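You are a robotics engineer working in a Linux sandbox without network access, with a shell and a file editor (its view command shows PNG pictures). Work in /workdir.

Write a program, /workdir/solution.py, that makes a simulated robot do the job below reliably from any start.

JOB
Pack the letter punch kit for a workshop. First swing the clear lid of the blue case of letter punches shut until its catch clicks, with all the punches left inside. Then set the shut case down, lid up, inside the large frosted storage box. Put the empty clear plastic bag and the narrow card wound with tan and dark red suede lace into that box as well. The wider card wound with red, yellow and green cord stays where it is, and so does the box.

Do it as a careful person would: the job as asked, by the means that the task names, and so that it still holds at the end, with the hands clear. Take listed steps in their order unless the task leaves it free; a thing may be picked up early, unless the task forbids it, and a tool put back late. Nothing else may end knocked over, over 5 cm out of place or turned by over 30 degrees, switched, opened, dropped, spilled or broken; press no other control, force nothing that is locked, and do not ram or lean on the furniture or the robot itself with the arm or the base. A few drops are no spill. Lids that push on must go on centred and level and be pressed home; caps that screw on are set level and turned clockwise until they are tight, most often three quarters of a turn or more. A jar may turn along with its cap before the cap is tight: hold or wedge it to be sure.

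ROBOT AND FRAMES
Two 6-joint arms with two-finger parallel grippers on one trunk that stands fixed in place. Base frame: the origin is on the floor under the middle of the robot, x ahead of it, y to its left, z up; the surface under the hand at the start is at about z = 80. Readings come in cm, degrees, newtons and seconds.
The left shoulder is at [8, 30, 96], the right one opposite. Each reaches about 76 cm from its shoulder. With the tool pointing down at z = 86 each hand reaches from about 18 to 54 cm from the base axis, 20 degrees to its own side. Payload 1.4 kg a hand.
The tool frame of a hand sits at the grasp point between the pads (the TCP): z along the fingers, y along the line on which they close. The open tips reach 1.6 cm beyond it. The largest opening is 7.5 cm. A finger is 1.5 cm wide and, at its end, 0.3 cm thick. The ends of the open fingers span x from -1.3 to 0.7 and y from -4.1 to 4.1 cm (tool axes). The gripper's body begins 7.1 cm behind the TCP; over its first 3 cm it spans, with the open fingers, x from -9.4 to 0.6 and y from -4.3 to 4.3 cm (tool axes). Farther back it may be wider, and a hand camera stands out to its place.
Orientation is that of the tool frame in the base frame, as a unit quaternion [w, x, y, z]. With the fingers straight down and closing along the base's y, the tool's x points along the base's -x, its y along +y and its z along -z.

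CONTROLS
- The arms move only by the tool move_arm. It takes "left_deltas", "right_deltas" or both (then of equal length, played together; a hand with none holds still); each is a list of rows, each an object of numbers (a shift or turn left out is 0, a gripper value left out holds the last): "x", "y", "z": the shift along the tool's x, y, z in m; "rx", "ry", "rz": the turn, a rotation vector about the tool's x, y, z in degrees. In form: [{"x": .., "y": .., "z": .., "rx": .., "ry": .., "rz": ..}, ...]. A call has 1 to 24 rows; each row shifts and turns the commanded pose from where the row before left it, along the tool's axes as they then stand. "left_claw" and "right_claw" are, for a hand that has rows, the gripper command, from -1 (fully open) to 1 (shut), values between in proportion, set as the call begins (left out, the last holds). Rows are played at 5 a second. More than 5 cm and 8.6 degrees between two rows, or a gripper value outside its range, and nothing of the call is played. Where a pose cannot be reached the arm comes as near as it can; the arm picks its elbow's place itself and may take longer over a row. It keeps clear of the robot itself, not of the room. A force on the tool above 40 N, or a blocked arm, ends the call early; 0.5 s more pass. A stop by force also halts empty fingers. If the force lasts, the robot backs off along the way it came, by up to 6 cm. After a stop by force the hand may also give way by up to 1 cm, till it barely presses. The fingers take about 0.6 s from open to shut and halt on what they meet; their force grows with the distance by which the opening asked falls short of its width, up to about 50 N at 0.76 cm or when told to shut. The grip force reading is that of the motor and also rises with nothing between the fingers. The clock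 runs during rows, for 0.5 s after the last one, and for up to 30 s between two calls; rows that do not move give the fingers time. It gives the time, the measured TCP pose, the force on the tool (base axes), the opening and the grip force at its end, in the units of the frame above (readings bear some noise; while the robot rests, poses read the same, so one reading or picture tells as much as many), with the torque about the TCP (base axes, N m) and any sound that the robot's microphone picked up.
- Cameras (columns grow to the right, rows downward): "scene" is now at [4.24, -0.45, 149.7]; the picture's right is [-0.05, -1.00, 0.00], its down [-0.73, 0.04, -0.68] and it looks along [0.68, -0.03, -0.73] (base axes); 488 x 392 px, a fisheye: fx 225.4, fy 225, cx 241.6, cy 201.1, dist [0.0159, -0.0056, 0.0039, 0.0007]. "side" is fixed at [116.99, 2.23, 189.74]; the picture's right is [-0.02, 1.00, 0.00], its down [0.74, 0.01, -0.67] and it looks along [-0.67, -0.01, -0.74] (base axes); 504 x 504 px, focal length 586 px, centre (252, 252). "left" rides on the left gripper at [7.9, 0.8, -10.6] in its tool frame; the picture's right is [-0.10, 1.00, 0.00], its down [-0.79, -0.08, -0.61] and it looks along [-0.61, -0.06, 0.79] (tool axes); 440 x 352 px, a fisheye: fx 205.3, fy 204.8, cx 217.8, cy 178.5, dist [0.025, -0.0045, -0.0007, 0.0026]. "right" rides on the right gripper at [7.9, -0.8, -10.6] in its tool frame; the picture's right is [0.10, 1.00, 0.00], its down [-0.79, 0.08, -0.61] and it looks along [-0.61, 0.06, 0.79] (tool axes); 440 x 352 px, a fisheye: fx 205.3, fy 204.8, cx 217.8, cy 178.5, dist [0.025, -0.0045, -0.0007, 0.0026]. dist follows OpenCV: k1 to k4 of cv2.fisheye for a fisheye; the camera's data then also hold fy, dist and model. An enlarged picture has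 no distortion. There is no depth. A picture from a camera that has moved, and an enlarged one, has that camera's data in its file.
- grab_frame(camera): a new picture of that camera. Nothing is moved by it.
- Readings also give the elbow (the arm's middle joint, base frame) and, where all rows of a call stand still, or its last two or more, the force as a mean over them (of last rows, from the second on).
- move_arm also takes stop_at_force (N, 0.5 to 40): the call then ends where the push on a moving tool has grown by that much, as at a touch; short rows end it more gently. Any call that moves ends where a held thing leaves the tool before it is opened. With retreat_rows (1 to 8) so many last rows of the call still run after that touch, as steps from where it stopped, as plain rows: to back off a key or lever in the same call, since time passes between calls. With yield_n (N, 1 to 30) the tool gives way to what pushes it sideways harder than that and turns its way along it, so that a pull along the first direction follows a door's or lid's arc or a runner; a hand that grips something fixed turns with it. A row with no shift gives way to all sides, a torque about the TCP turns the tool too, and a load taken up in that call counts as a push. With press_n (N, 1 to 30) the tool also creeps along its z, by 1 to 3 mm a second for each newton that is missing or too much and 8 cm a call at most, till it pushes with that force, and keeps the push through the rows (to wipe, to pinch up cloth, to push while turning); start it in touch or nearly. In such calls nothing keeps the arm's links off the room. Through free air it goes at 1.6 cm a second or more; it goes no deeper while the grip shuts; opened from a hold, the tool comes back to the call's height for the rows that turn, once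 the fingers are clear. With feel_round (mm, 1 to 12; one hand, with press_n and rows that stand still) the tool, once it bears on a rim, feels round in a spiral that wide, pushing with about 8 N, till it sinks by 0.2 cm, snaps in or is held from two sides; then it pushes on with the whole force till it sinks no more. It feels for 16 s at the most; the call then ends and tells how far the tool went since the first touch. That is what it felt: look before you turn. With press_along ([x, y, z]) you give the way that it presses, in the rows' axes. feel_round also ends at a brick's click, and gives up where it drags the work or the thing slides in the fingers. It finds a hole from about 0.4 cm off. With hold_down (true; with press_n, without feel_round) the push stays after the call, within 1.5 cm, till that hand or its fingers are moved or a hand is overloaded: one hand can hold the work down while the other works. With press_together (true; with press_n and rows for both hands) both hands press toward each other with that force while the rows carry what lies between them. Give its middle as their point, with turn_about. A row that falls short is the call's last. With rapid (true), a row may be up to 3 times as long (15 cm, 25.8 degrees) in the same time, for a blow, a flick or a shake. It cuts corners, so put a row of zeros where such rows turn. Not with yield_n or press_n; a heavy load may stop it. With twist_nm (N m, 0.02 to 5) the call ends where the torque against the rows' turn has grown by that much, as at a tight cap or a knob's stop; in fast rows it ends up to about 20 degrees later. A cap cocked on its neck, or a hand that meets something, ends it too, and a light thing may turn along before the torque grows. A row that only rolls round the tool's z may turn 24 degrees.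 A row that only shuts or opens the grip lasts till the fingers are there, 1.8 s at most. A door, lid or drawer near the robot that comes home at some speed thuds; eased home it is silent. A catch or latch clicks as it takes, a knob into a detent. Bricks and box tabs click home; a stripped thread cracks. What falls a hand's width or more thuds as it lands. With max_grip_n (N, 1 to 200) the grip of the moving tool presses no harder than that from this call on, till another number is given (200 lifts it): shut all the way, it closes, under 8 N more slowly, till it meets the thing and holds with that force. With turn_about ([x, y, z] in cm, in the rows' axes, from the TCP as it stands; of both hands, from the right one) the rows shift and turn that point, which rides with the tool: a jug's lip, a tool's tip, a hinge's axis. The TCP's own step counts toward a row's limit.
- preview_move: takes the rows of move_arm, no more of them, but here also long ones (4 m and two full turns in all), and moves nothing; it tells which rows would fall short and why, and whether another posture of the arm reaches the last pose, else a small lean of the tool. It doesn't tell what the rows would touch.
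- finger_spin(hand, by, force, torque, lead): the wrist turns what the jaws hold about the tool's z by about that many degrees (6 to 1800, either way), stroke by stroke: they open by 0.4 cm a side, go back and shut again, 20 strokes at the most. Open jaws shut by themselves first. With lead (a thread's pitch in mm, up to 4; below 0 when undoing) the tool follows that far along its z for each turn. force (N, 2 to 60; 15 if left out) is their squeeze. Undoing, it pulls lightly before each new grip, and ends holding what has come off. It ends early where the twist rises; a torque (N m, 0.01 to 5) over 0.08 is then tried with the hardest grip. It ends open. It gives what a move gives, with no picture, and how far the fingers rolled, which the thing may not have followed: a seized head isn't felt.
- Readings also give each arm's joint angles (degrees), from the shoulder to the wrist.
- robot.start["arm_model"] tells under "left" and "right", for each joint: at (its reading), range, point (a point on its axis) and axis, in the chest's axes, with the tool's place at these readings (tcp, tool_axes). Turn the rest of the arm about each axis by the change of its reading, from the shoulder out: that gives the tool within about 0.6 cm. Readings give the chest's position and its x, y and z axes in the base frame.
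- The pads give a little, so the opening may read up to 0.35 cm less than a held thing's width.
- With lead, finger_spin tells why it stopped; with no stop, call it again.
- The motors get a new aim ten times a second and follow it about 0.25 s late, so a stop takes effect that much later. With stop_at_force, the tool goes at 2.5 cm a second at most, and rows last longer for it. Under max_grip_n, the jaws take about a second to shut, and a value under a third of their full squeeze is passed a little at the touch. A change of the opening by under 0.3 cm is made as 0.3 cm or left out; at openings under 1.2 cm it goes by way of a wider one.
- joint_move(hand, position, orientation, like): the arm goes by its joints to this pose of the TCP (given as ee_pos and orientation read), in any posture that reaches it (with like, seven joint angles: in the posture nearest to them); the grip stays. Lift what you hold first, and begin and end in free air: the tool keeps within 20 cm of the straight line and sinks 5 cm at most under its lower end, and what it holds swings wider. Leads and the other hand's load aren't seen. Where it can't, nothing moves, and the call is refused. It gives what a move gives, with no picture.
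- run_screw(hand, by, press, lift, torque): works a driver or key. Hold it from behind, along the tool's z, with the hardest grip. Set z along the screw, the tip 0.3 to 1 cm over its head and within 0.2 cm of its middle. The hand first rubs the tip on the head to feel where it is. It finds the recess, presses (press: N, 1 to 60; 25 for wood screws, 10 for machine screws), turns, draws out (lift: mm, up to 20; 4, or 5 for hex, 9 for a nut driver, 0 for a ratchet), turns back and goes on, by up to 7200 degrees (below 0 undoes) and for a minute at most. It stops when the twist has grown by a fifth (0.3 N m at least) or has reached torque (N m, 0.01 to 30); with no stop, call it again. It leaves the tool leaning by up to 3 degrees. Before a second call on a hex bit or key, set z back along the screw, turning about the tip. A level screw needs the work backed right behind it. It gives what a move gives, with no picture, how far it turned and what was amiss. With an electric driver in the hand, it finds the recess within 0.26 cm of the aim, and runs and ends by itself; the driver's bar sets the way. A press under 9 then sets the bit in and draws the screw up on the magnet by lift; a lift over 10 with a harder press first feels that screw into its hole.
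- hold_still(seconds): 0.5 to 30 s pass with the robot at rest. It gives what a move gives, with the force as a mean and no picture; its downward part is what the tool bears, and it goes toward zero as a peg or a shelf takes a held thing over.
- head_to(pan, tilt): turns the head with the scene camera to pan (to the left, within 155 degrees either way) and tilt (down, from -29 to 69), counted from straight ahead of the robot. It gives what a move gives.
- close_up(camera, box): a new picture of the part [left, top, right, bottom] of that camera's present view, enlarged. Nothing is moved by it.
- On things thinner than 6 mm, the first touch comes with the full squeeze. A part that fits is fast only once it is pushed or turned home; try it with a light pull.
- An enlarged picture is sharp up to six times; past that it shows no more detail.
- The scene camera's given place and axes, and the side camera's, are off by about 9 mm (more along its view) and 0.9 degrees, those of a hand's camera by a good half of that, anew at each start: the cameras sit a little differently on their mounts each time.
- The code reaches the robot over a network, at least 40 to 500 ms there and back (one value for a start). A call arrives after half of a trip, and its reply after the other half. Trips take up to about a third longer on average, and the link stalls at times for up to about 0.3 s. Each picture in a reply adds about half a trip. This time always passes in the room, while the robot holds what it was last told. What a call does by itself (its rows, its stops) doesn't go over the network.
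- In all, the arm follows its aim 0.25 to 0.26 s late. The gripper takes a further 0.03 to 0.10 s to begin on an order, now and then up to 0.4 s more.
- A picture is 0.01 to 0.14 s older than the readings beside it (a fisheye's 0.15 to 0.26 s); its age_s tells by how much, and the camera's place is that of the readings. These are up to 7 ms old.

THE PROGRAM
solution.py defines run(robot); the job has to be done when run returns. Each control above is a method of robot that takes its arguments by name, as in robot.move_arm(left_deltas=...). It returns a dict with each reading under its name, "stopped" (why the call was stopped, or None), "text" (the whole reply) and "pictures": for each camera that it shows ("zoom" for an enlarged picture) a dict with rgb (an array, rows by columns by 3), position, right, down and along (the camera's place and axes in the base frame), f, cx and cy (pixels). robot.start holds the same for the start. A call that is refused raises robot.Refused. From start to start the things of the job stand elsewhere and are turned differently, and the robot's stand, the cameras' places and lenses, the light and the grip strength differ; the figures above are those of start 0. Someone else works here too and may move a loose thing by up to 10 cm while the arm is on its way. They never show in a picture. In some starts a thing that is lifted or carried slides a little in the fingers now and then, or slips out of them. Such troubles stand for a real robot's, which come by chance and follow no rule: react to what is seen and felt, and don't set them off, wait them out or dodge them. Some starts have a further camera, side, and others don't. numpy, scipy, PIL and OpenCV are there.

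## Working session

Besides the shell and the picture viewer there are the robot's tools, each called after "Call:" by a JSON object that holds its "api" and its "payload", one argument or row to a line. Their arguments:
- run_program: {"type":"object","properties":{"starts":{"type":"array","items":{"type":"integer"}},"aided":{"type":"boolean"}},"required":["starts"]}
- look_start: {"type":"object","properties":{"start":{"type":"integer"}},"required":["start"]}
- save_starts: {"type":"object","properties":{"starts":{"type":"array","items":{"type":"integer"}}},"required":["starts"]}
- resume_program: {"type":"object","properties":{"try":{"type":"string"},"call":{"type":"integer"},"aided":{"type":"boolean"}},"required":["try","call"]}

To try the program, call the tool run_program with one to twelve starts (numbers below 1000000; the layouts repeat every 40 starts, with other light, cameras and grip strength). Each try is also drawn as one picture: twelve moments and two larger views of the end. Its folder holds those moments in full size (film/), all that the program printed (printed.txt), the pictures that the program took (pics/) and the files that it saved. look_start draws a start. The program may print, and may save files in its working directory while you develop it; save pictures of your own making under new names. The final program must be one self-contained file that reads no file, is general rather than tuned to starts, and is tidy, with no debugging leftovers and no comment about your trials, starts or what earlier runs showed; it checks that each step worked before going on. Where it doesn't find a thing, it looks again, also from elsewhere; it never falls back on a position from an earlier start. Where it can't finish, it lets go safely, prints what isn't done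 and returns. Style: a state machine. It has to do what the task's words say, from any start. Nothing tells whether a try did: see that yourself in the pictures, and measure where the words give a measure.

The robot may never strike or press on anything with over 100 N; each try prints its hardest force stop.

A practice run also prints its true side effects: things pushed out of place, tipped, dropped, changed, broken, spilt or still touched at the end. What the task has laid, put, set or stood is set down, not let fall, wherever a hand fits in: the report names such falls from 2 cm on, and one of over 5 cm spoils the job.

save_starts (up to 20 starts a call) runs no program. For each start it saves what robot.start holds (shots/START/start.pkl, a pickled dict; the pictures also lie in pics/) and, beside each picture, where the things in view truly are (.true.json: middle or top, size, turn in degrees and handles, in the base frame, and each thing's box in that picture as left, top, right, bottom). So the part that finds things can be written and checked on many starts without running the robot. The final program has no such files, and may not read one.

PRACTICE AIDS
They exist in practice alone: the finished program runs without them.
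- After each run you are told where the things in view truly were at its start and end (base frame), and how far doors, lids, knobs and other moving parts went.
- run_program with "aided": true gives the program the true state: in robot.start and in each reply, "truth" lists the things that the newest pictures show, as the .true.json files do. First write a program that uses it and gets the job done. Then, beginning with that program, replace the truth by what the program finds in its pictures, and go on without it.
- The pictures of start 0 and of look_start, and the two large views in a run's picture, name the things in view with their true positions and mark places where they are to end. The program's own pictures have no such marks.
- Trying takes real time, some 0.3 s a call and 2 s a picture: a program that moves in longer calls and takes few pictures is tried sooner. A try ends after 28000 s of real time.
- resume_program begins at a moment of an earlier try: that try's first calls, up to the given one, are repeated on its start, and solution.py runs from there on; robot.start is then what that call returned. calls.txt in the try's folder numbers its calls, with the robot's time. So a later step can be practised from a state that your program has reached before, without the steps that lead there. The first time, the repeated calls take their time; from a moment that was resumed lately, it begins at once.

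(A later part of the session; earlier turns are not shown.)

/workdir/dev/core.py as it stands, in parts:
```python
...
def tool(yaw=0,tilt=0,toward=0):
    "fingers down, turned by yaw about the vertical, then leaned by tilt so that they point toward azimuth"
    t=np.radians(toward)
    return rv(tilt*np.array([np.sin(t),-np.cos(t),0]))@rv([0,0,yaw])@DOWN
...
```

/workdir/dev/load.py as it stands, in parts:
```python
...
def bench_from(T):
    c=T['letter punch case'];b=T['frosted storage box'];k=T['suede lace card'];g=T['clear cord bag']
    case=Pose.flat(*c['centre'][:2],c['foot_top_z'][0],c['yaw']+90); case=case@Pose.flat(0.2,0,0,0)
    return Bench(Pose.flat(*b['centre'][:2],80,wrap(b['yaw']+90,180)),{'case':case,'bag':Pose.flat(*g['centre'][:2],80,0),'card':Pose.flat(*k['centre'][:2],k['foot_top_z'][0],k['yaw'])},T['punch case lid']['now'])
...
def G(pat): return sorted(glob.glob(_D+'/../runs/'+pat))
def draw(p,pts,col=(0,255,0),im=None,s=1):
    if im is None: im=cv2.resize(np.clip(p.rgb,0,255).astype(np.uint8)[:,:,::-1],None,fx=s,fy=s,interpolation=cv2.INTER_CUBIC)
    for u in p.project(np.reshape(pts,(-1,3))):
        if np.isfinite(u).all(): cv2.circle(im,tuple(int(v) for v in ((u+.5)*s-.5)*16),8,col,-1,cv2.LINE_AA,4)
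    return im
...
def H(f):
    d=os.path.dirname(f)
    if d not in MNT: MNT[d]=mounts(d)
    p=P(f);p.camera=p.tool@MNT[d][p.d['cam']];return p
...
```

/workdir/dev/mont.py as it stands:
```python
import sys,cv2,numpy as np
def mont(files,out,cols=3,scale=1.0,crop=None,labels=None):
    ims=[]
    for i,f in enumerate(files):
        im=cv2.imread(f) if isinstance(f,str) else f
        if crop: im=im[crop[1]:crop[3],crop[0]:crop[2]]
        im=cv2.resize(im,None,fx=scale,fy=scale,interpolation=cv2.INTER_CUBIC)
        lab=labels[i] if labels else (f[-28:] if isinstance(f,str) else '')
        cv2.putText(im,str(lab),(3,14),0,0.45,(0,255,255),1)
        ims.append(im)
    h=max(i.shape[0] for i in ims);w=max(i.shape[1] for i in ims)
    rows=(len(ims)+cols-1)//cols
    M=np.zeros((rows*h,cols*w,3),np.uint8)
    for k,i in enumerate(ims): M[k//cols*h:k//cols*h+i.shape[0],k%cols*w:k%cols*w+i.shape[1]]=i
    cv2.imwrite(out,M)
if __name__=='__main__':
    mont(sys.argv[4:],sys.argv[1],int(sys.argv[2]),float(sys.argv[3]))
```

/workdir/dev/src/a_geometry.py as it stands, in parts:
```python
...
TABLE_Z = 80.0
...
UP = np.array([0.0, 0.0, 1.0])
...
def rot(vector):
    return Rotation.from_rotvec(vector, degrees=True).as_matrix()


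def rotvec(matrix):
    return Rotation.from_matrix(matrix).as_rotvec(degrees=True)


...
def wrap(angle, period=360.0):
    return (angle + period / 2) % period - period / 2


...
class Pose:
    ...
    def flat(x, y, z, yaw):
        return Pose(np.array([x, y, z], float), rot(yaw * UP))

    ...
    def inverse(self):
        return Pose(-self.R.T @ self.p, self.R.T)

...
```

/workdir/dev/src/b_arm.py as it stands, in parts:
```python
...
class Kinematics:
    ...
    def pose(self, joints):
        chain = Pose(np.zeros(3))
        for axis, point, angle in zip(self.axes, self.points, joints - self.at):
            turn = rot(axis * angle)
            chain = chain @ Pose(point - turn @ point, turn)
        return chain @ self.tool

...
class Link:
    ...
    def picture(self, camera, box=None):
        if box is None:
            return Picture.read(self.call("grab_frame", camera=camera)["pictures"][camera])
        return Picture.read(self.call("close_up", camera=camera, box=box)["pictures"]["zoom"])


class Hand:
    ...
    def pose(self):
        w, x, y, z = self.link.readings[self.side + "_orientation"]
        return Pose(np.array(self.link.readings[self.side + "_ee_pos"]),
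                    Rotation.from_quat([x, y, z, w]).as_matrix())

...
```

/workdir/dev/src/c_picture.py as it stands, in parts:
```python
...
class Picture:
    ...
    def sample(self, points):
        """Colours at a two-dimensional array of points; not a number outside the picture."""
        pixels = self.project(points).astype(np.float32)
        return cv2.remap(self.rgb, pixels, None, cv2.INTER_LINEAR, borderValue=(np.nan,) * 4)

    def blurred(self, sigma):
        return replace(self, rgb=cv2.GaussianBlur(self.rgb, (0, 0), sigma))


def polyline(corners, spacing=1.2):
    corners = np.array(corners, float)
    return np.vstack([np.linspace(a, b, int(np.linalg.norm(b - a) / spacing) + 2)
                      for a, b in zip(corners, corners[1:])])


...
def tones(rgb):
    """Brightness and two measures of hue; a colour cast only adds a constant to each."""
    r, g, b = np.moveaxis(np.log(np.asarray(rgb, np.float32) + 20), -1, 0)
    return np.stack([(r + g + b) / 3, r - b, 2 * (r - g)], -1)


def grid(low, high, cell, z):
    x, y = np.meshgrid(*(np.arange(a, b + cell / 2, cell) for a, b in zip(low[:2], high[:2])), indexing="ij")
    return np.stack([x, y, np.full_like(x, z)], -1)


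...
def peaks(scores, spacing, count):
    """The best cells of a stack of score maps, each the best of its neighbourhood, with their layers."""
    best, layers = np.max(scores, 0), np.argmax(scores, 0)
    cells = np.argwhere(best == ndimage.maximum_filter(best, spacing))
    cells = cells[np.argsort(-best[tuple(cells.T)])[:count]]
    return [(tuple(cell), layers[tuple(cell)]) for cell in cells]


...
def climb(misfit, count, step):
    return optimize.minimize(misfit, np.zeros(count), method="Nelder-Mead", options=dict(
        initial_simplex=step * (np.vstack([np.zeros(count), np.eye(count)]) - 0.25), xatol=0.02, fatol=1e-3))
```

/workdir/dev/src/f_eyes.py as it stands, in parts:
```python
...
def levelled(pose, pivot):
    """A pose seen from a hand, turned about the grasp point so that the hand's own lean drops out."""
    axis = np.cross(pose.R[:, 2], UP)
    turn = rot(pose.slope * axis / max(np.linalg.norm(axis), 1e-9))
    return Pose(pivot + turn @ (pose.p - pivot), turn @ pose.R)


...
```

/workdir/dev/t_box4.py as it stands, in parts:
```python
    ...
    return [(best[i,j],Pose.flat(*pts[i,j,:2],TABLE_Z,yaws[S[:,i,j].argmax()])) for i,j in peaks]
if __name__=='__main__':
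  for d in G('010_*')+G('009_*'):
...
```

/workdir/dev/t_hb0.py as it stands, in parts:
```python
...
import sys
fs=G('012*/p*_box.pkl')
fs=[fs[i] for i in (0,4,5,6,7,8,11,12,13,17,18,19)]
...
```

View /workdir/dev/view/a.png

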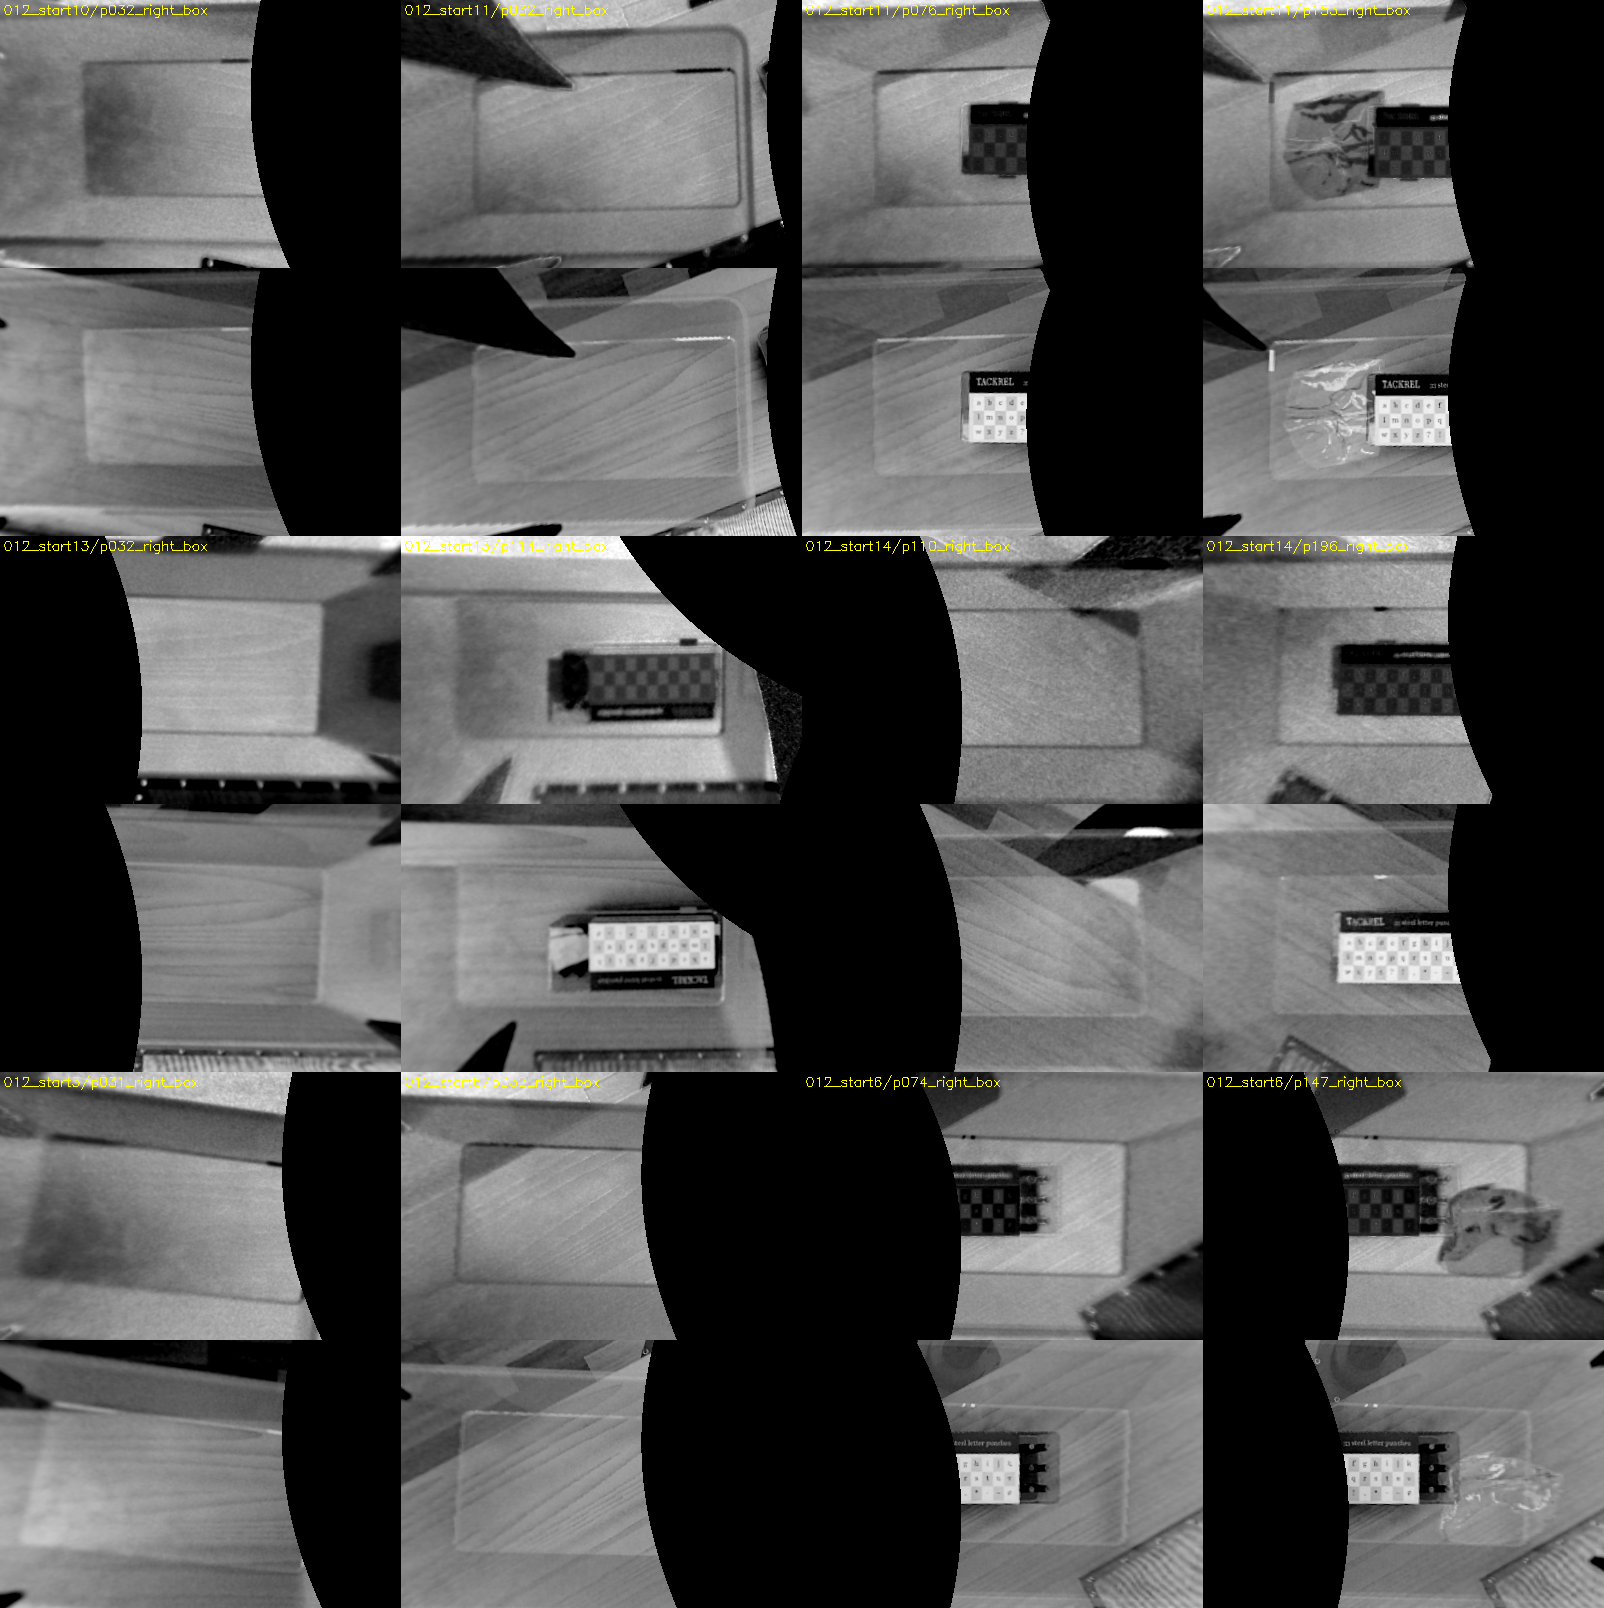

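```bash
cd /workdir/dev; cat > t_hb1.py <<'E'
from load import *
import sys
class BO:
    RIM = np.array([8.7, 16.35, 10.25])
    BOTTOM = np.array([8.02, 15.55, 0.15])
    def __init__(self, picture, near, width, count=24):
        self.width = width
        blur = 0.25 * width * picture.focal[0] / np.linalg.norm(near - picture.camera.p)
        self.picture = replace(picture, rgb=tones(picture.rgb)).blurred(max(blur, 0.6))
        pts=[];out=[]
        for loop in (self.BOTTOM,self.RIM):
            for across,along,spans in ((0,1,((-.88,-.33),(-.28,.28),(.33,.88))),(1,0,((-.75,-.03),(.03,.75)))):
                for side in (1,-1):
                    for span in spans:
                        place=np.ones((count,3));place[:,across]=side;place[:,along]=np.linspace(*span,count)
                        pts.append(loop*place);out.append(np.tile(side*np.eye(3)[across],(count,1)))
        self.points=np.vstack(pts);self.outward=np.vstack(out);self.count=count
    def parts(self,places,R):
        points=places[:,None]+self.points@R.T; outward=self.outward@R.T
        inner, middle, outer = (self.picture.sample(points + k * self.width * outward) for k in (-1, 0, 1))
        darker, paler, _ = np.moveaxis(inner - outer, -1, 0)
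        rb,rp,_=np.moveaxis((inner + outer) / 2 - middle,-1,0)
        faint = np.exp(-(darker / 0.4) ** 2 - (paler / 0.25) ** 2)
        def mean(v): return np.nan_to_num(v*faint).reshape(len(places),-1,self.count).mean(-1)
        ridge=mean(np.tanh((rp+K*rb)/T1)); step=mean(np.tanh((paler+K*darker)/T2)); dark=mean(np.tanh(darker/T3))
        return ridge,step,dark,mean(np.ones_like(rp)+0*rp)
    def scores(self,places,R,only=slice(None)):
        ridge,step,dark,vis=self.parts(places,R)
        return (ridge+A*np.abs(step)+B*np.abs(dark))[:,only].sum(-1)/20
    def search(self, low, high, yaws, only, count=1):
        points = grid(low, high, self.width*0.8, TABLE_Z)
        scores = [self.scores(points.reshape(-1, 3), rot(yaw * UP),only).reshape(points.shape[:2]) for yaw in yaws]
        return [Pose.flat(*points[cell], yaws[turn]) for cell, turn in peaks(scores, 5, count)]
    def refine(self, pose, pivot,tilts=True):
        ray = pivot - self.picture.camera.p
        def moved(change):
            turn = 5*np.r_[change[4:] if tilts else (0, 0), change[3]*0.6]
            return Pose(pivot+rot(turn)@(pose.p-pivot)+np.r_[change[:2], 0] + 1.5 * change[2] * ray / ray[2],rot(turn)@pose.R)
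        def misfit(change):
            m=moved(change)
            return 0.005 * (change[2:] ** 2).sum() - self.scores(m.p[None], m.R)[0]
        fit = climb(misfit, 6 if tilts else 4, 0.6)
        return -float(fit.fun), moved(fit.x)
K,T1,T2,T3,A,B=0.2,0.03,0.06,0.1,0.5,0.25
def fit(p,guess):
    o=BO(p,guess.p,0.8,8)
    best=[]
    pivot=guess(np.r_[0,np.clip(guess.inverse()(p.camera.p)[1],-8,8),0])
    for st in o.search(guess.p-4.5,guess.p+4.5,guess.yaw+np.arange(-9,10,3),slice(0,10),3):
        piv=pivot+st.p-guess.p
        c=[]
        for tx in (-4,0,4):
            for ty in (-4,0,4):
                R=rot(st.R@[tx,ty,0]);q=Pose(piv+R@(st.p-piv),R@st.R)
                c.append((o.scores(q.p[None],q.R)[0]-0.0002*(tx*tx+ty*ty),q))
        q=max(c,key=lambda x:x[0])[1]
        s,q=BO(p,guess.p,0.7,12).refine(q,piv)
        s,q=BO(p,guess.p,0.45,20).refine(q,piv)
        best.append((s,q))
    best.sort(key=lambda x:-x[0])
    return best
def loop(h):
    return polyline(np.array([(1,1,1),(1,-1,1),(-1,-1,1),(-1,1,1),(1,1,1)])*h,2.0)
if __name__=='__main__':
  ims=[];labs=[]
  rng=np.random.default_rng(0)
  for f in G('012*/p*_box.pkl'):
    p=H(f);b=p.T.get('frosted storage box')
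    box=Pose.flat(*b['centre'][:2],80,wrap(b['yaw']+90,180))
    t=time.time()
    res=[fit(p,box.moved(np.r_[rng.uniform(-2,2,2),0],rng.uniform(-2,2)*UP)) for _ in range(3)]
    t=(time.time()-t)/3
    print(p.name,'%.1fs'%t)
    for r in res:
        s,q=r[0];d=box.inverse()@levelled(q,p.tool.p)
        print('    %.3f'%s,d.p.round(1),'yaw %.1f'%d.yaw,rotvec((box.inverse()@q).R)[:2].round(1),'others',[(round(s2,2),round(float(np.linalg.norm(q2.p-q.p)),1)) for s2,q2 in r[1:]])
    q=res[0][0][1]
    ims.append(draw(p,q(np.vstack([loop(BO.RIM),loop(BO.BOTTOM)])))[:230]);labs.append(p.name)
  mont(ims,'view/a.png',4,1.0,labels=labs)
E
python3 t_hb1.py
```

```text
012_start10/p032_right_box 0.5s
    0.591 [ 0.5  0.1 -0.1] yaw 0.1 [2.5 2.9] others [(0.54, 3.7), (0.53, 6.2)]
    0.598 [ 0.4  0.1 -0.1] yaw 0.2 [2.8 2.6] others [(0.58, 0.3), (0.53, 3.9)]
    0.585 [ 0.4  0.6 -0. ] yaw -0.1 [2.1 2.7] others [(0.54, 3.9), (0.45, 3.0)]
012_start10/p065_right_box 0.5s
    0.598 [ 0.5 -0.4 -0.1] yaw 0.3 [3.2 3.3] others [(0.58, 0.4), (0.54, 3.2)]
    0.578 [ 0.2  0.6 -0.2] yaw 0.2 [1.6 2.6] others [(0.54, 5.3), (0.53, 3.0)]
    0.585 [ 0.2  0.  -0.2] yaw 0.5 [2.4 2.4] others [(0.57, 0.3), (0.54, 3.4)]
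012_start10/p093_right_box 0.5s
    0.564 [ 0.2  0.7 -0.2] yaw 0.4 [1.2 2.5] others [(0.55, 3.9), (0.54, 5.6)]
    0.577 [ 0.3  0.  -0.3] yaw 0.6 [2.1 2.6] others [(0.53, 3.1), (0.44, 2.9)]
    0.588 [0.2 0.4 0. ] yaw -0.2 [2.4 2.1] others [(0.54, 4.1), (0.53, 6.6)]
012_start10/p124_right_box 0.5s
    0.580 [ 0.2  0.2 -0.2] yaw 0.4 [2.2 2.2] others [(0.57, 0.4), (0.52, 3.7)]
    0.594 [ 0.5  0.  -0. ] yaw -0.1 [2.7 3.2] others [(0.53, 3.2), (0.51, 4.9)]
    0.600 [ 0.4  0.2 -0. ] yaw -0.3 [2.5 2.9] others [(0.54, 6.3), (0.53, 2.9)]
012_start11/p032_right_box 0.4s
    0.876 [0.2 0.6 0.4] yaw 2.0 [ 0.2 -1.9] others [(0.59, 1.3), (0.56, 4.5)]
    0.874 [0.2 0.6 0.4] yaw 2.0 [ 0.1 -2.1] others [(0.41, 5.3), (0.4, 2.1)]
    0.697 [-0.1  2.8  0.6] yaw 1.2 [-2.4 -2.4] others [(0.55, 4.4), (0.45, 5.4)]
012_start11/p076_right_box 0.5s
    0.530 [-0.   0.2  0.2] yaw 1.9 [ 0.7 -0.7] others [(0.47, 6.5), (0.46, 5.1)]
    0.531 [0.  0.2 0.2] yaw 1.9 [ 0.7 -0.5] others [(0.46, 3.0), (0.41, 2.9)]
    0.526 [-0.1  0.5  0.2] yaw 2.2 [ 0.1 -0.9] others [(0.46, 3.3), (0.16, 6.9)]
012_start11/p153_right_box 0.5s
    0.567 [-0.   0.2  0.5] yaw 2.2 [-0.1 -1.7] others [(0.48, 4.8), (0.47, 2.8)]
    0.568 [-0.1  0.3  0.4] yaw 2.4 [-0.2 -1.8] others [(0.49, 5.1), (0.47, 2.6)]
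    0.576 [-0.  -0.2  0.4] yaw 1.9 [ 0.6 -1.8] others [(0.49, 5.7), (0.48, 3.4)]
012_start13/p032_right_box 0.4s
    0.556 [1.4 4.7 0.6] yaw -1.7 [-1.  5.] others [(0.48, 7.7), (0.43, 5.3)]
    0.565 [1.5 5.2 0.6] yaw -1.7 [-1.3  5. ] others [(0.56, 5.5), (0.36, 7.7)]
    0.569 [1.4 5.2 0.6] yaw -1.7 [-1.2  5. ] others [(0.56, 5.3), (0.44, 9.7)]
012_start13/p114_right_box 0.5s
    0.591 [-0.2 -0.3  0.5] yaw -0.9 [-1.7  0.4] others [(0.5, 2.0), (0.43, 3.1)]
    0.596 [-0.2 -1.   0.8] yaw -0.3 [0.  0.2] others [(0.53, 2.3), (0.24, 2.5)]
    0.567 [-0.3 -1.3  0.3] yaw -0.4 [-0.6 -0.2] others [(0.5, 2.9), (0.48, 2.7)]
012_start13/p128_right_box 0.4s
    0.388 [-0.7 -0.1 -0.1] yaw 0.8 [-2.4  0.2] others [(0.27, 4.3), (0.25, 3.3)]
    0.384 [-0.5  0.1 -0.4] yaw 0.3 [-2.9  0.2] others [(0.32, 4.0), (0.26, 4.7)]
    0.372 [-0.2  0.   0. ] yaw -0.9 [-2.8  1.1] others [(0.26, 5.0), (0.22, 5.6)]
012_start13/p161_right_box 0.4s
    -0.000 [-3.1 -3.1  0. ] yaw -10.9 [ 0. -0.] others [(-0.0, 0.6), (-0.0, 1.3)]
    -0.000 [-3.3 -3.1  0. ] yaw -7.2 [ 0. -0.] others [(-0.0, 0.6), (-0.0, 1.3)]
    0.012 [-6.8  5.8  0.7] yaw -5.2 [-0.5  0.8] others [(-0.0, 9.3), (-0.0, 8.0)]
012_start14/p110_right_box 0.5s
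    0.530 [0.6 3.2 0.1] yaw -1.5 [-3.  -1.2] others [(0.38, 4.3), (0.37, 7.8)]
    0.542 [0.2 2.  0.3] yaw -0.8 [-1.8 -2.2] others [(0.47, 4.0), (0.42, 3.1)]
    0.531 [0.5 2.5 0.2] yaw -1.4 [-2.3 -1.3] others [(0.47, 3.3), (0.43, 3.0)]
012_start14/p196_right_box 0.5s
    0.596 [0.1 0.9 0.3] yaw -0.2 [ 0.  -2.3] others [(0.55, 3.9), (0.23, 6.5)]
    0.593 [0.2 1.  0.3] yaw -0.4 [-0.1 -1.7] others [(0.52, 2.8), (0.23, 6.6)]
    0.599 [0.1 1.  0.3] yaw -0.3 [-0.1 -2. ] others [(0.55, 4.0), (0.44, 1.7)]
012_start3/p031_right_box 0.4s
    0.635 [ 0.2 -2.   0.6] yaw -6.6 [-2.5 -4.5] others [(0.56, 1.8), (0.49, 5.4)]
    0.641 [ 0.2 -1.   0.7] yaw -6.6 [-3.4 -4.6] others [(0.63, 1.0), (0.51, 3.7)]
    0.635 [ 0.2 -2.1  0.6] yaw -6.5 [-2.5 -4.2] others [(0.63, 1.2), (0.56, 3.0)]
012_start3/p059_right_box 0.4s
    0.642 [ 0.3 -0.9  0.7] yaw -6.7 [-3.5 -4.4] others [(0.58, 1.3), (0.55, 3.9)]
    0.645 [ 0.2 -1.1  0.7] yaw -6.7 [-3.3 -4.6] others [(0.58, 1.5), (0.57, 1.5)]
    0.641 [ 0.2 -1.9  0.7] yaw -6.6 [-2.5 -4.4] others [(0.64, 0.7), (0.52, 3.8)]
012_start3/p087_right_box 0.4s
    0.648 [ 0.3 -1.2  0.7] yaw -6.7 [-3.  -4.4] others [(0.65, 0.2), (0.5, 5.2)]
    0.646 [ 0.3 -0.9  0.7] yaw -6.7 [-3.3 -4.4] others [(0.63, 1.0), (0.52, 3.0)]
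    0.646 [ 0.3 -0.9  0.7] yaw -6.7 [-3.3 -4.3] others [(0.62, 0.4), (0.5, 4.8)]
012_start3/p114_right_box 0.4s
    0.639 [ 0.3 -1.1  0.7] yaw -6.6 [-2.9 -4.3] others [(0.56, 1.5), (0.49, 5.6)]
    0.642 [ 0.2 -1.5  0.7] yaw -6.7 [-2.6 -4.5] others [(0.64, 0.3), (0.51, 3.9)]
    0.637 [ 0.2 -1.1  0.7] yaw -6.7 [-3.  -4.6] others [(0.56, 2.1), (0.51, 3.7)]
012_start6/p032_right_box 0.4s
    0.650 [ 0.4 -0.8  0.3] yaw -1.7 [-0.5 -2.3] others [(0.55, 2.2), (0.54, 4.5)]
    0.644 [ 0.4 -0.8  0.2] yaw -1.5 [-0.6 -2.3] others [(0.55, 3.7), (0.53, 1.8)]
    0.627 [ 0.4 -1.4  0.2] yaw -1.8 [ 0.2 -2.3] others [(0.54, 4.1), (0.5, 3.3)]
012_start6/p074_right_box 0.4s
    0.592 [ 0.3 -1.2  0.2] yaw -1.5 [0.4 0.8] others [(0.55, 7.5), (0.51, 5.3)]
    0.590 [ 0.3 -1.2  0.2] yaw -1.4 [0.3 0.8] others [(0.51, 5.1), (0.26, 3.8)]
    0.581 [ 0.  -0.9  0.3] yaw -1.8 [-0.3  0. ] others [(0.53, 5.8), (0.26, 3.7)]
012_start6/p147_right_box 0.4s
    0.543 [ 0.2 -0.9  0.2] yaw -1.3 [-0.1  0.4] others [(0.41, 4.2), (0.24, 7.3)]
    0.513 [ 0.3 -1.3  0.4] yaw -2.3 [0.2 0.9] others [(0.5, 2.0), (0.48, 6.9)]
    0.540 [ 0.3 -0.6  0.2] yaw -1.5 [-0.4  0.6] others [(0.5, 5.9), (0.49, 2.7)]
```

View /workdir/dev/view/a.png

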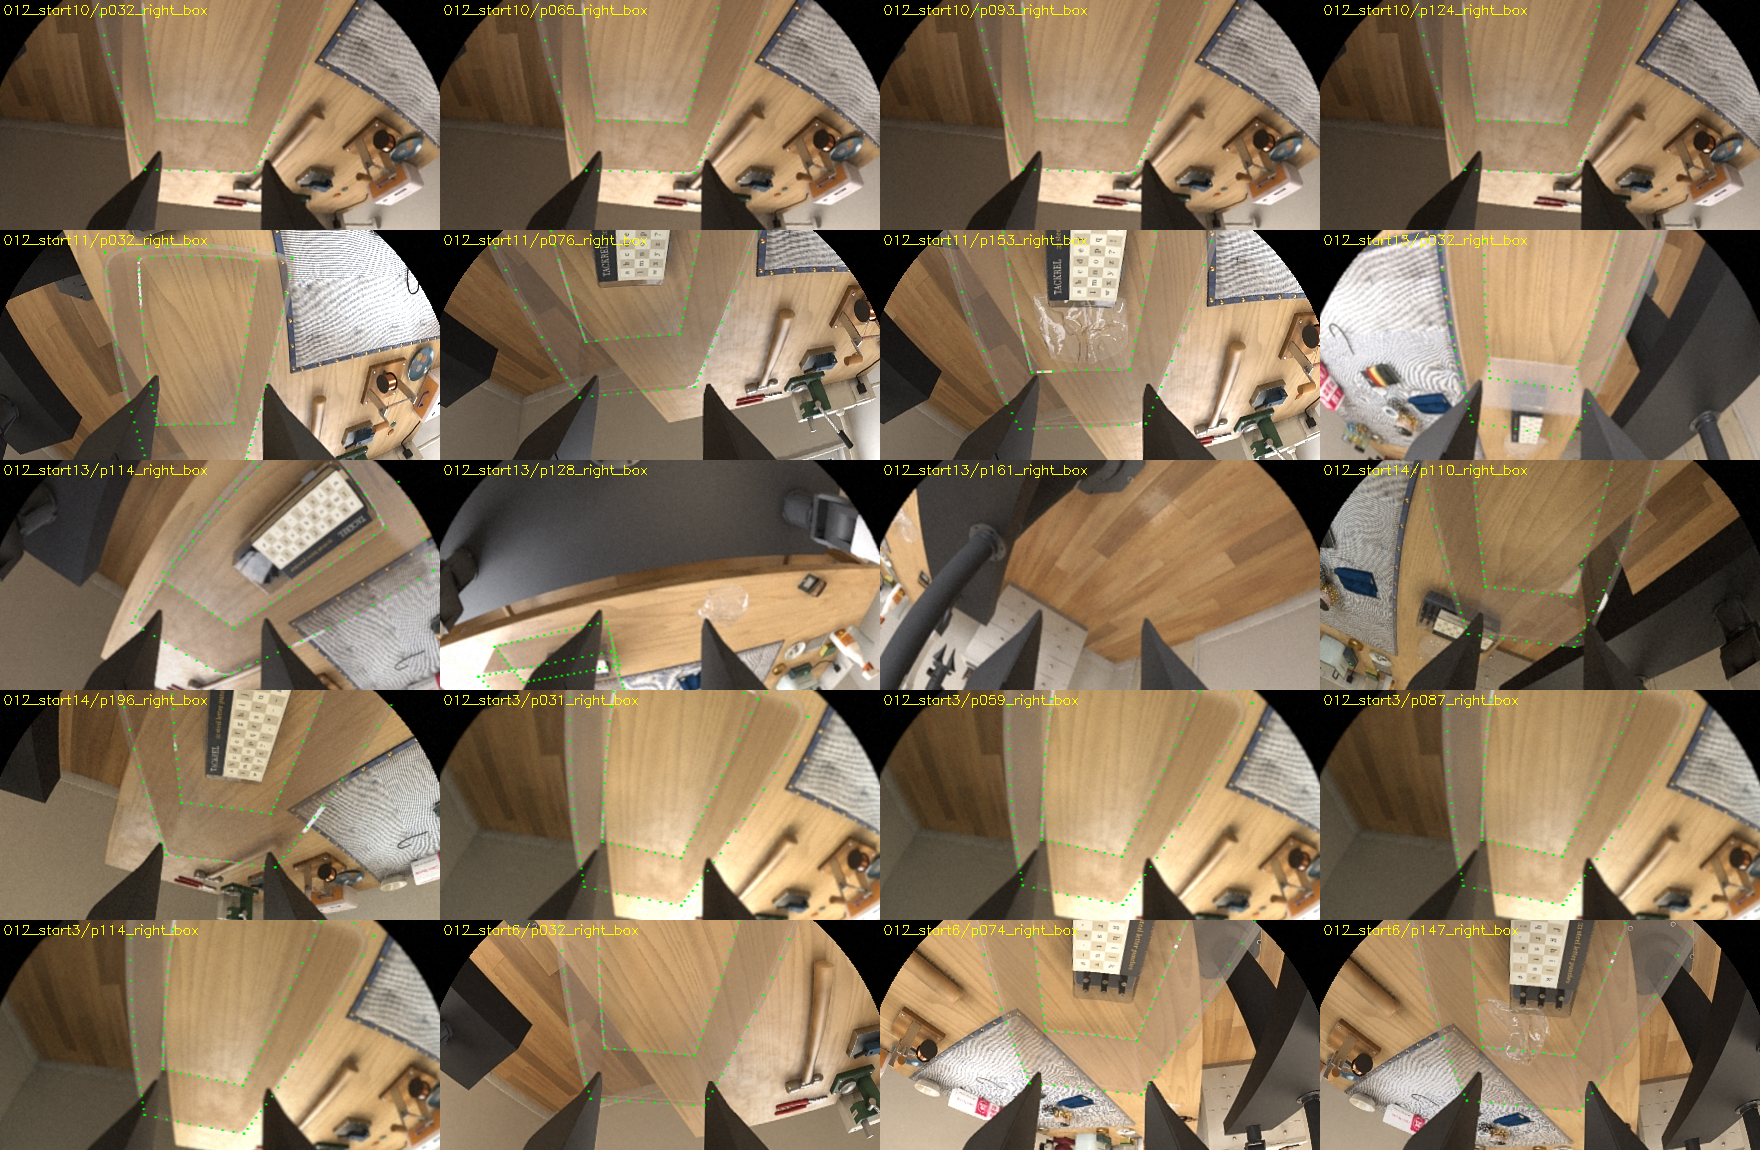

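```bash
cd /workdir/dev; cat > t_hb2.py <<'E'
from t_hb1 import *
ims=[];labs=[]
rng=np.random.default_rng(0)
fs=G('012*/p*_boxz.pkl')
for f in [fs[i] for i in (0,4,5,6,7,8,11,12,13,17,18,19)]:
    p=H(f);b=p.T.get('frosted storage box')
    box=Pose.flat(*b['centre'][:2],80,wrap(b['yaw']+90,180))
    res=[fit(p,box.moved(np.r_[rng.uniform(-2,2,2),0],rng.uniform(-2,2)*UP)) for _ in range(3)]
    print(p.name,p.rgb.shape,p.focal)
    for r in res:
        s,q=r[0];d=box.inverse()@levelled(q,p.tool.p)
        print('    %.3f'%s,d.p.round(1),'yaw %.1f'%d.yaw,rotvec((box.inverse()@q).R)[:2].round(1),'others',[(round(s2,2),round(float(np.linalg.norm(q2.p-q.p)),1)) for s2,q2 in r[1:]])
    q=res[0][0][1]
    ims.append(draw(p,q(np.vstack([loop(BO.RIM),loop(BO.BOTTOM)]))));labs.append(p.name)
mont(ims,'view/a.png',4,0.7,labels=labs)
E
python3 t_hb2.py
```

```text
012_start10/p033_right_boxz (440, 440, 3) [239.7 239.7]
    0.687 [ 0.4 -0.2 -0.1] yaw 0.2 [2.5 2.3] others [(0.58, 2.2), (0.57, 5.9)]
    0.680 [ 0.3 -0.  -0.1] yaw 0.1 [2.2 2.1] others [(0.6, 3.9), (0.25, 3.5)]
    0.654 [ 0.6  0.4 -0.1] yaw 0.4 [1.5 3.4] others [(0.59, 3.3), (0.5, 2.8)]
012_start11/p033_right_boxz (440, 440, 3) [239.7 239.7]
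    0.846 [0.2 0.4 0.4] yaw 2.1 [ 0.4 -2. ] others [(0.7, 1.4), (0.52, 2.4)]
    0.847 [0.3 0.4 0.4] yaw 2.1 [ 0.4 -2. ] others [(0.67, 1.5), (0.5, 3.5)]
    0.846 [0.3 0.4 0.4] yaw 2.1 [ 0.5 -2. ] others [(0.57, 4.5), (0.5, 3.8)]
012_start11/p077_right_boxz (440, 440, 3) [239.7 239.7]
    0.573 [0.  0.5 0.2] yaw 1.9 [ 0.1 -0.7] others [(0.48, 2.7), (0.48, 4.6)]
    0.577 [-0.   0.3  0.2] yaw 2.1 [ 0.5 -0.8] others [(0.48, 2.6), (0.48, 4.4)]
    0.577 [-0.1  0.3  0.2] yaw 2.1 [ 0.4 -1. ] others [(0.48, 2.5), (0.48, 4.6)]
012_start11/p154_right_boxz (440, 440, 3) [239.7 239.7]
    0.606 [-0.   0.1  0.4] yaw 2.4 [-0.1 -1.8] others [(0.5, 4.9), (0.47, 1.6)]
    0.499 [ 0.1 -4.3  0.4] yaw 2.3 [ 0.3 -1.8] others [(0.5, 2.0), (0.46, 5.8)]
    0.496 [ 0.2 -4.5  0.5] yaw 2.0 [ 0.6 -1.8] others [(0.49, 2.6), (0.46, 6.8)]
012_start13/p033_right_boxz (440, 440, 3) [239.7 239.7]
    0.636 [ 0.3 -0.2 -0. ] yaw -1.8 [-0.9  2.4] others [(0.53, 2.3), (0.4, 6.2)]
    0.633 [0.4 0.1 0. ] yaw -1.5 [-1.4  2.6] others [(0.53, 4.9), (0.51, 2.9)]
    0.627 [ 0.9 -1.   0.5] yaw -2.3 [-0.1  4. ] others [(0.57, 5.4), (0.44, 3.4)]
012_start13/p115_right_boxz (440, 440, 3) [239.7 239.7]
    0.604 [ 0.1 -0.4  0.2] yaw -1.1 [-2.8  0.4] others [(0.46, 4.4), (0.2, 6.0)]
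    0.446 [0.3 0.7 1.7] yaw -2.8 [-6.1  2.8] others [(0.42, 5.2), (0.37, 3.4)]
    0.597 [ 0.1 -0.5  0.5] yaw -0.6 [-1.6  0.9] others [(0.4, 4.1), (0.4, 3.7)]
012_start14/p111_right_boxz (440, 440, 3) [239.7 239.7]
    0.611 [0.2 1.6 0.2] yaw -0.3 [-0.9 -2.1] others [(0.44, 3.6), (0.41, 6.8)]
    0.595 [0.1 1.6 0.1] yaw -0.8 [-0.7 -2.3] others [(0.45, 3.9), (0.39, 7.8)]
    0.589 [0.6 2.8 0.2] yaw -0.9 [-2.7 -1. ] others [(0.45, 3.1), (0.4, 8.4)]
012_start14/p197_right_boxz (440, 440, 3) [239.7 239.7]
    0.644 [0.  1.  0.2] yaw 0.2 [-0.4 -2.5] others [(0.55, 3.8), (0.53, 8.0)]
    0.631 [-0.1  1.4  0.1] yaw 0.4 [-1.2 -2.8] others [(0.63, 0.1), (0.52, 4.9)]
    0.646 [0.1 0.9 0.2] yaw 0.1 [-0.1 -2.4] others [(0.52, 5.6), (0.26, 6.4)]
012_start3/p032_right_boxz (440, 440, 3) [239.7 239.7]
    0.787 [ 0.2 -1.3  0.5] yaw -6.4 [-3.2 -4.5] others [(0.52, 5.3), (0.45, 8.3)]
    0.787 [ 0.2 -1.3  0.5] yaw -6.4 [-3.1 -4.5] others [(0.6, 1.9), (0.52, 5.2)]
    0.780 [ 0.1 -1.3  0.5] yaw -6.5 [-3.1 -4.9] others [(0.59, 1.4), (0.56, 3.8)]
012_start6/p033_right_boxz (440, 440, 3) [239.7 239.7]
    0.715 [ 0.4 -1.2  0.3] yaw -1.7 [-0.1 -2.5] others [(0.55, 3.2), (0.47, 6.0)]
    0.734 [ 0.6 -0.9  0.5] yaw -1.7 [-0.2 -1.9] others [(0.55, 2.4), (0.5, 4.7)]
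    0.731 [ 0.5 -0.7  0.4] yaw -1.6 [-0.7 -2.3] others [(0.59, 4.2), (0.54, 2.8)]
012_start6/p075_right_boxz (440, 440, 3) [239.7 239.7]
    0.620 [-0.2 -0.7  0.2] yaw -1.9 [-0.4 -0.5] others [(0.57, 7.0), (0.26, 3.7)]
    0.614 [ 0.1 -1.7  0.4] yaw -1.7 [0.9 0.4] others [(0.52, 5.9), (0.48, 1.9)]
    0.614 [ 0.2 -1.1  0.3] yaw -2.0 [0.1 0.5] others [(0.53, 5.6), (0.5, 2.5)]
012_start6/p148_right_boxz (440, 440, 3) [239.7 239.7]
    0.556 [-0.  -0.6  0.3] yaw -1.6 [-0.6 -0.3] others [(0.5, 2.7), (0.42, 4.2)]
    0.560 [-0.2 -0.3  0.2] yaw -1.6 [-0.9 -0.8] others [(0.51, 6.1), (0.26, 3.9)]
    0.549 [-0.1 -1.3  0.2] yaw -1.7 [ 0.7 -0.1] others [(0.5, 3.2), (0.48, 5.4)]
```

```bash
cd /workdir/dev; cat t_box5.py; grep -E "pic scene" ../runs/012_start21/log.txt ../runs/012_start6/log.txt | cut -c1-90; ls ../runs/010_start2
```

```text
from load import *
ims=[]
for d in G('010_*')+G('009_*'):
    T=truths(int(d.split('start')[-1]));t=T['frosted storage box'];q=Pose.flat(*t['centre'][:2],80,wrap(t['yaw']+90,180))
    f=P(glob.glob(d+'/p010_*')[0]);z=P(glob.glob(d+'/p015_*')[0]);t0=time.time()
    c=BoxOutline(f,np.array([42,0,85]),1.2).search((27,-66),(60,66),np.arange(-90,90,5),3)
    out=[]
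    for g in c[:2]:
        g2,=BoxOutline(z,g.p,0.8).search(g.p-3.2,g.p+3.2,g.yaw+np.arange(-6,7,2))
        s,p=BoxOutline(z,g.p,0.55).refine(g2,False);out.append((round(s,2),(p.p-q.p).round(1).tolist(),round(wrap(p.yaw-q.yaw,180),1)))
        if len(out)==1: pp=p
    B=BoxOutline(z,g.p,0.55)
    ims.append(draw(z,pp(B.lines[0]))[60:430])
    sb,b=find_bag(f,(26,-60),(60,62),80);tb=np.array(T['clear cord bag']['centre'])
    sb2,b2=find_bag(f,(26,-60),(60,62),80,lambda P:np.linalg.norm(P-tb,axis=-1)>9)
    zb=P(glob.glob(d+'/p016_*')[0]);sb3,b3=find_bag(zb,b.p-3,b.p+3,80)
    print(f.name[:12],out,'| bag',round(sb,2),(b.p-tb)[:2].round(1),round(sb2,2),b2.p[:2].round(),'zoom',round(sb3,2),(b3.p-tb)[:2].round(1),round(time.time()-t0,1))
mont(ims[:12],'../view/a.png',4,0.95,labels=['']*24)
../runs/012_start21/log.txt:[10] pic scene 
../runs/012_start21/log.txt:[11] pic scene [264, 131, 379, 213]
../runs/012_start21/log.txt:[12] pic scene [191, 144, 262, 209]
../runs/012_start21/log.txt:[13] pic scene [120, 173, 174, 219]
../runs/012_start21/log.txt:[25] pic scene  TRUTH punch case lid [[47.5, 5.0, 84.7], -0.0]
../runs/012_start21/log.txt:[26] pic scene [271, 132, 385, 216]
../runs/012_start21/log.txt:[27] pic scene [265, 131, 380, 216]
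../runs/012_start6/log.txt:[10] pic scene 
../runs/012_start6/log.txt:[11] pic scene [308, 147, 421, 254]
../runs/012_start6/log.txt:[12] pic scene [221, 157, 295, 227]
../runs/012_start6/log.txt:[13] pic scene [125, 186, 194, 255]
../runs/012_start6/log.txt:[25] pic scene  TRUTH punch case lid [[42.5, -5.0, 84.7], -0.0]
../runs/012_start6/log.txt:[26] pic scene [305, 146, 419, 254]
../runs/012_start6/log.txt:[27] pic scene [221, 158, 296, 228]
../runs/012_start6/log.txt:[28] pic scene [125, 186, 194, 255]
../runs/012_start6/log.txt:[50] pic scene [280, 128, 434, 279]
../runs/012_start6/log.txt:[67] pic scene 
../runs/012_start6/log.txt:[68] pic scene [307, 146, 420, 255]
../runs/012_start6/log.txt:[69] pic scene [339, 168, 411, 253]
../runs/012_start6/log.txt:[70] pic scene [125, 186, 194, 255]
../runs/012_start6/log.txt:[91] pic scene [281, 128, 434, 279]
../runs/012_start6/log.txt:[105] pic scene 
../runs/012_start6/log.txt:[106] pic scene [307, 146, 420, 255]
../runs/012_start6/log.txt:[107] pic scene [339, 168, 411, 253]
../runs/012_start6/log.txt:[108] pic scene [125, 186, 194, 255]
../runs/012_start6/log.txt:[140] pic scene 
../runs/012_start6/log.txt:[141] pic scene [307, 146, 420, 255]
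../runs/012_start6/log.txt:[142] pic scene [339, 168, 411, 253]
../runs/012_start6/log.txt:[143] pic scene [157, 195, 216, 246]
../runs/012_start6/log.txt:[165] pic scene [281, 129, 434, 279]
../runs/012_start6/log.txt:[183] pic scene 
../runs/012_start6/log.txt:[184] pic scene [307, 146, 420, 255]
../runs/012_start6/log.txt:[185] pic scene [307, 146, 420, 255]
../runs/012_start6/log.txt:[186] pic scene [339, 168, 411, 253]
../runs/012_start6/log.txt:[187] pic scene [313, 168, 366, 225]
calls.txt
film
film.png
log.txt
p005_left_cal.pkl
p006_left_cal.pkl
p007_right_cal.pkl
p008_right_cal.pkl
p010_scene_full.pkl
p011_scene_R.pkl
p012_scene_M.pkl
p013_scene_L.pkl
p014_scene_case.pkl
p015_scene_box.pkl
p016_scene_bag.pkl
p017_scene_card.pkl
pics
printed.txt
solution.py
```

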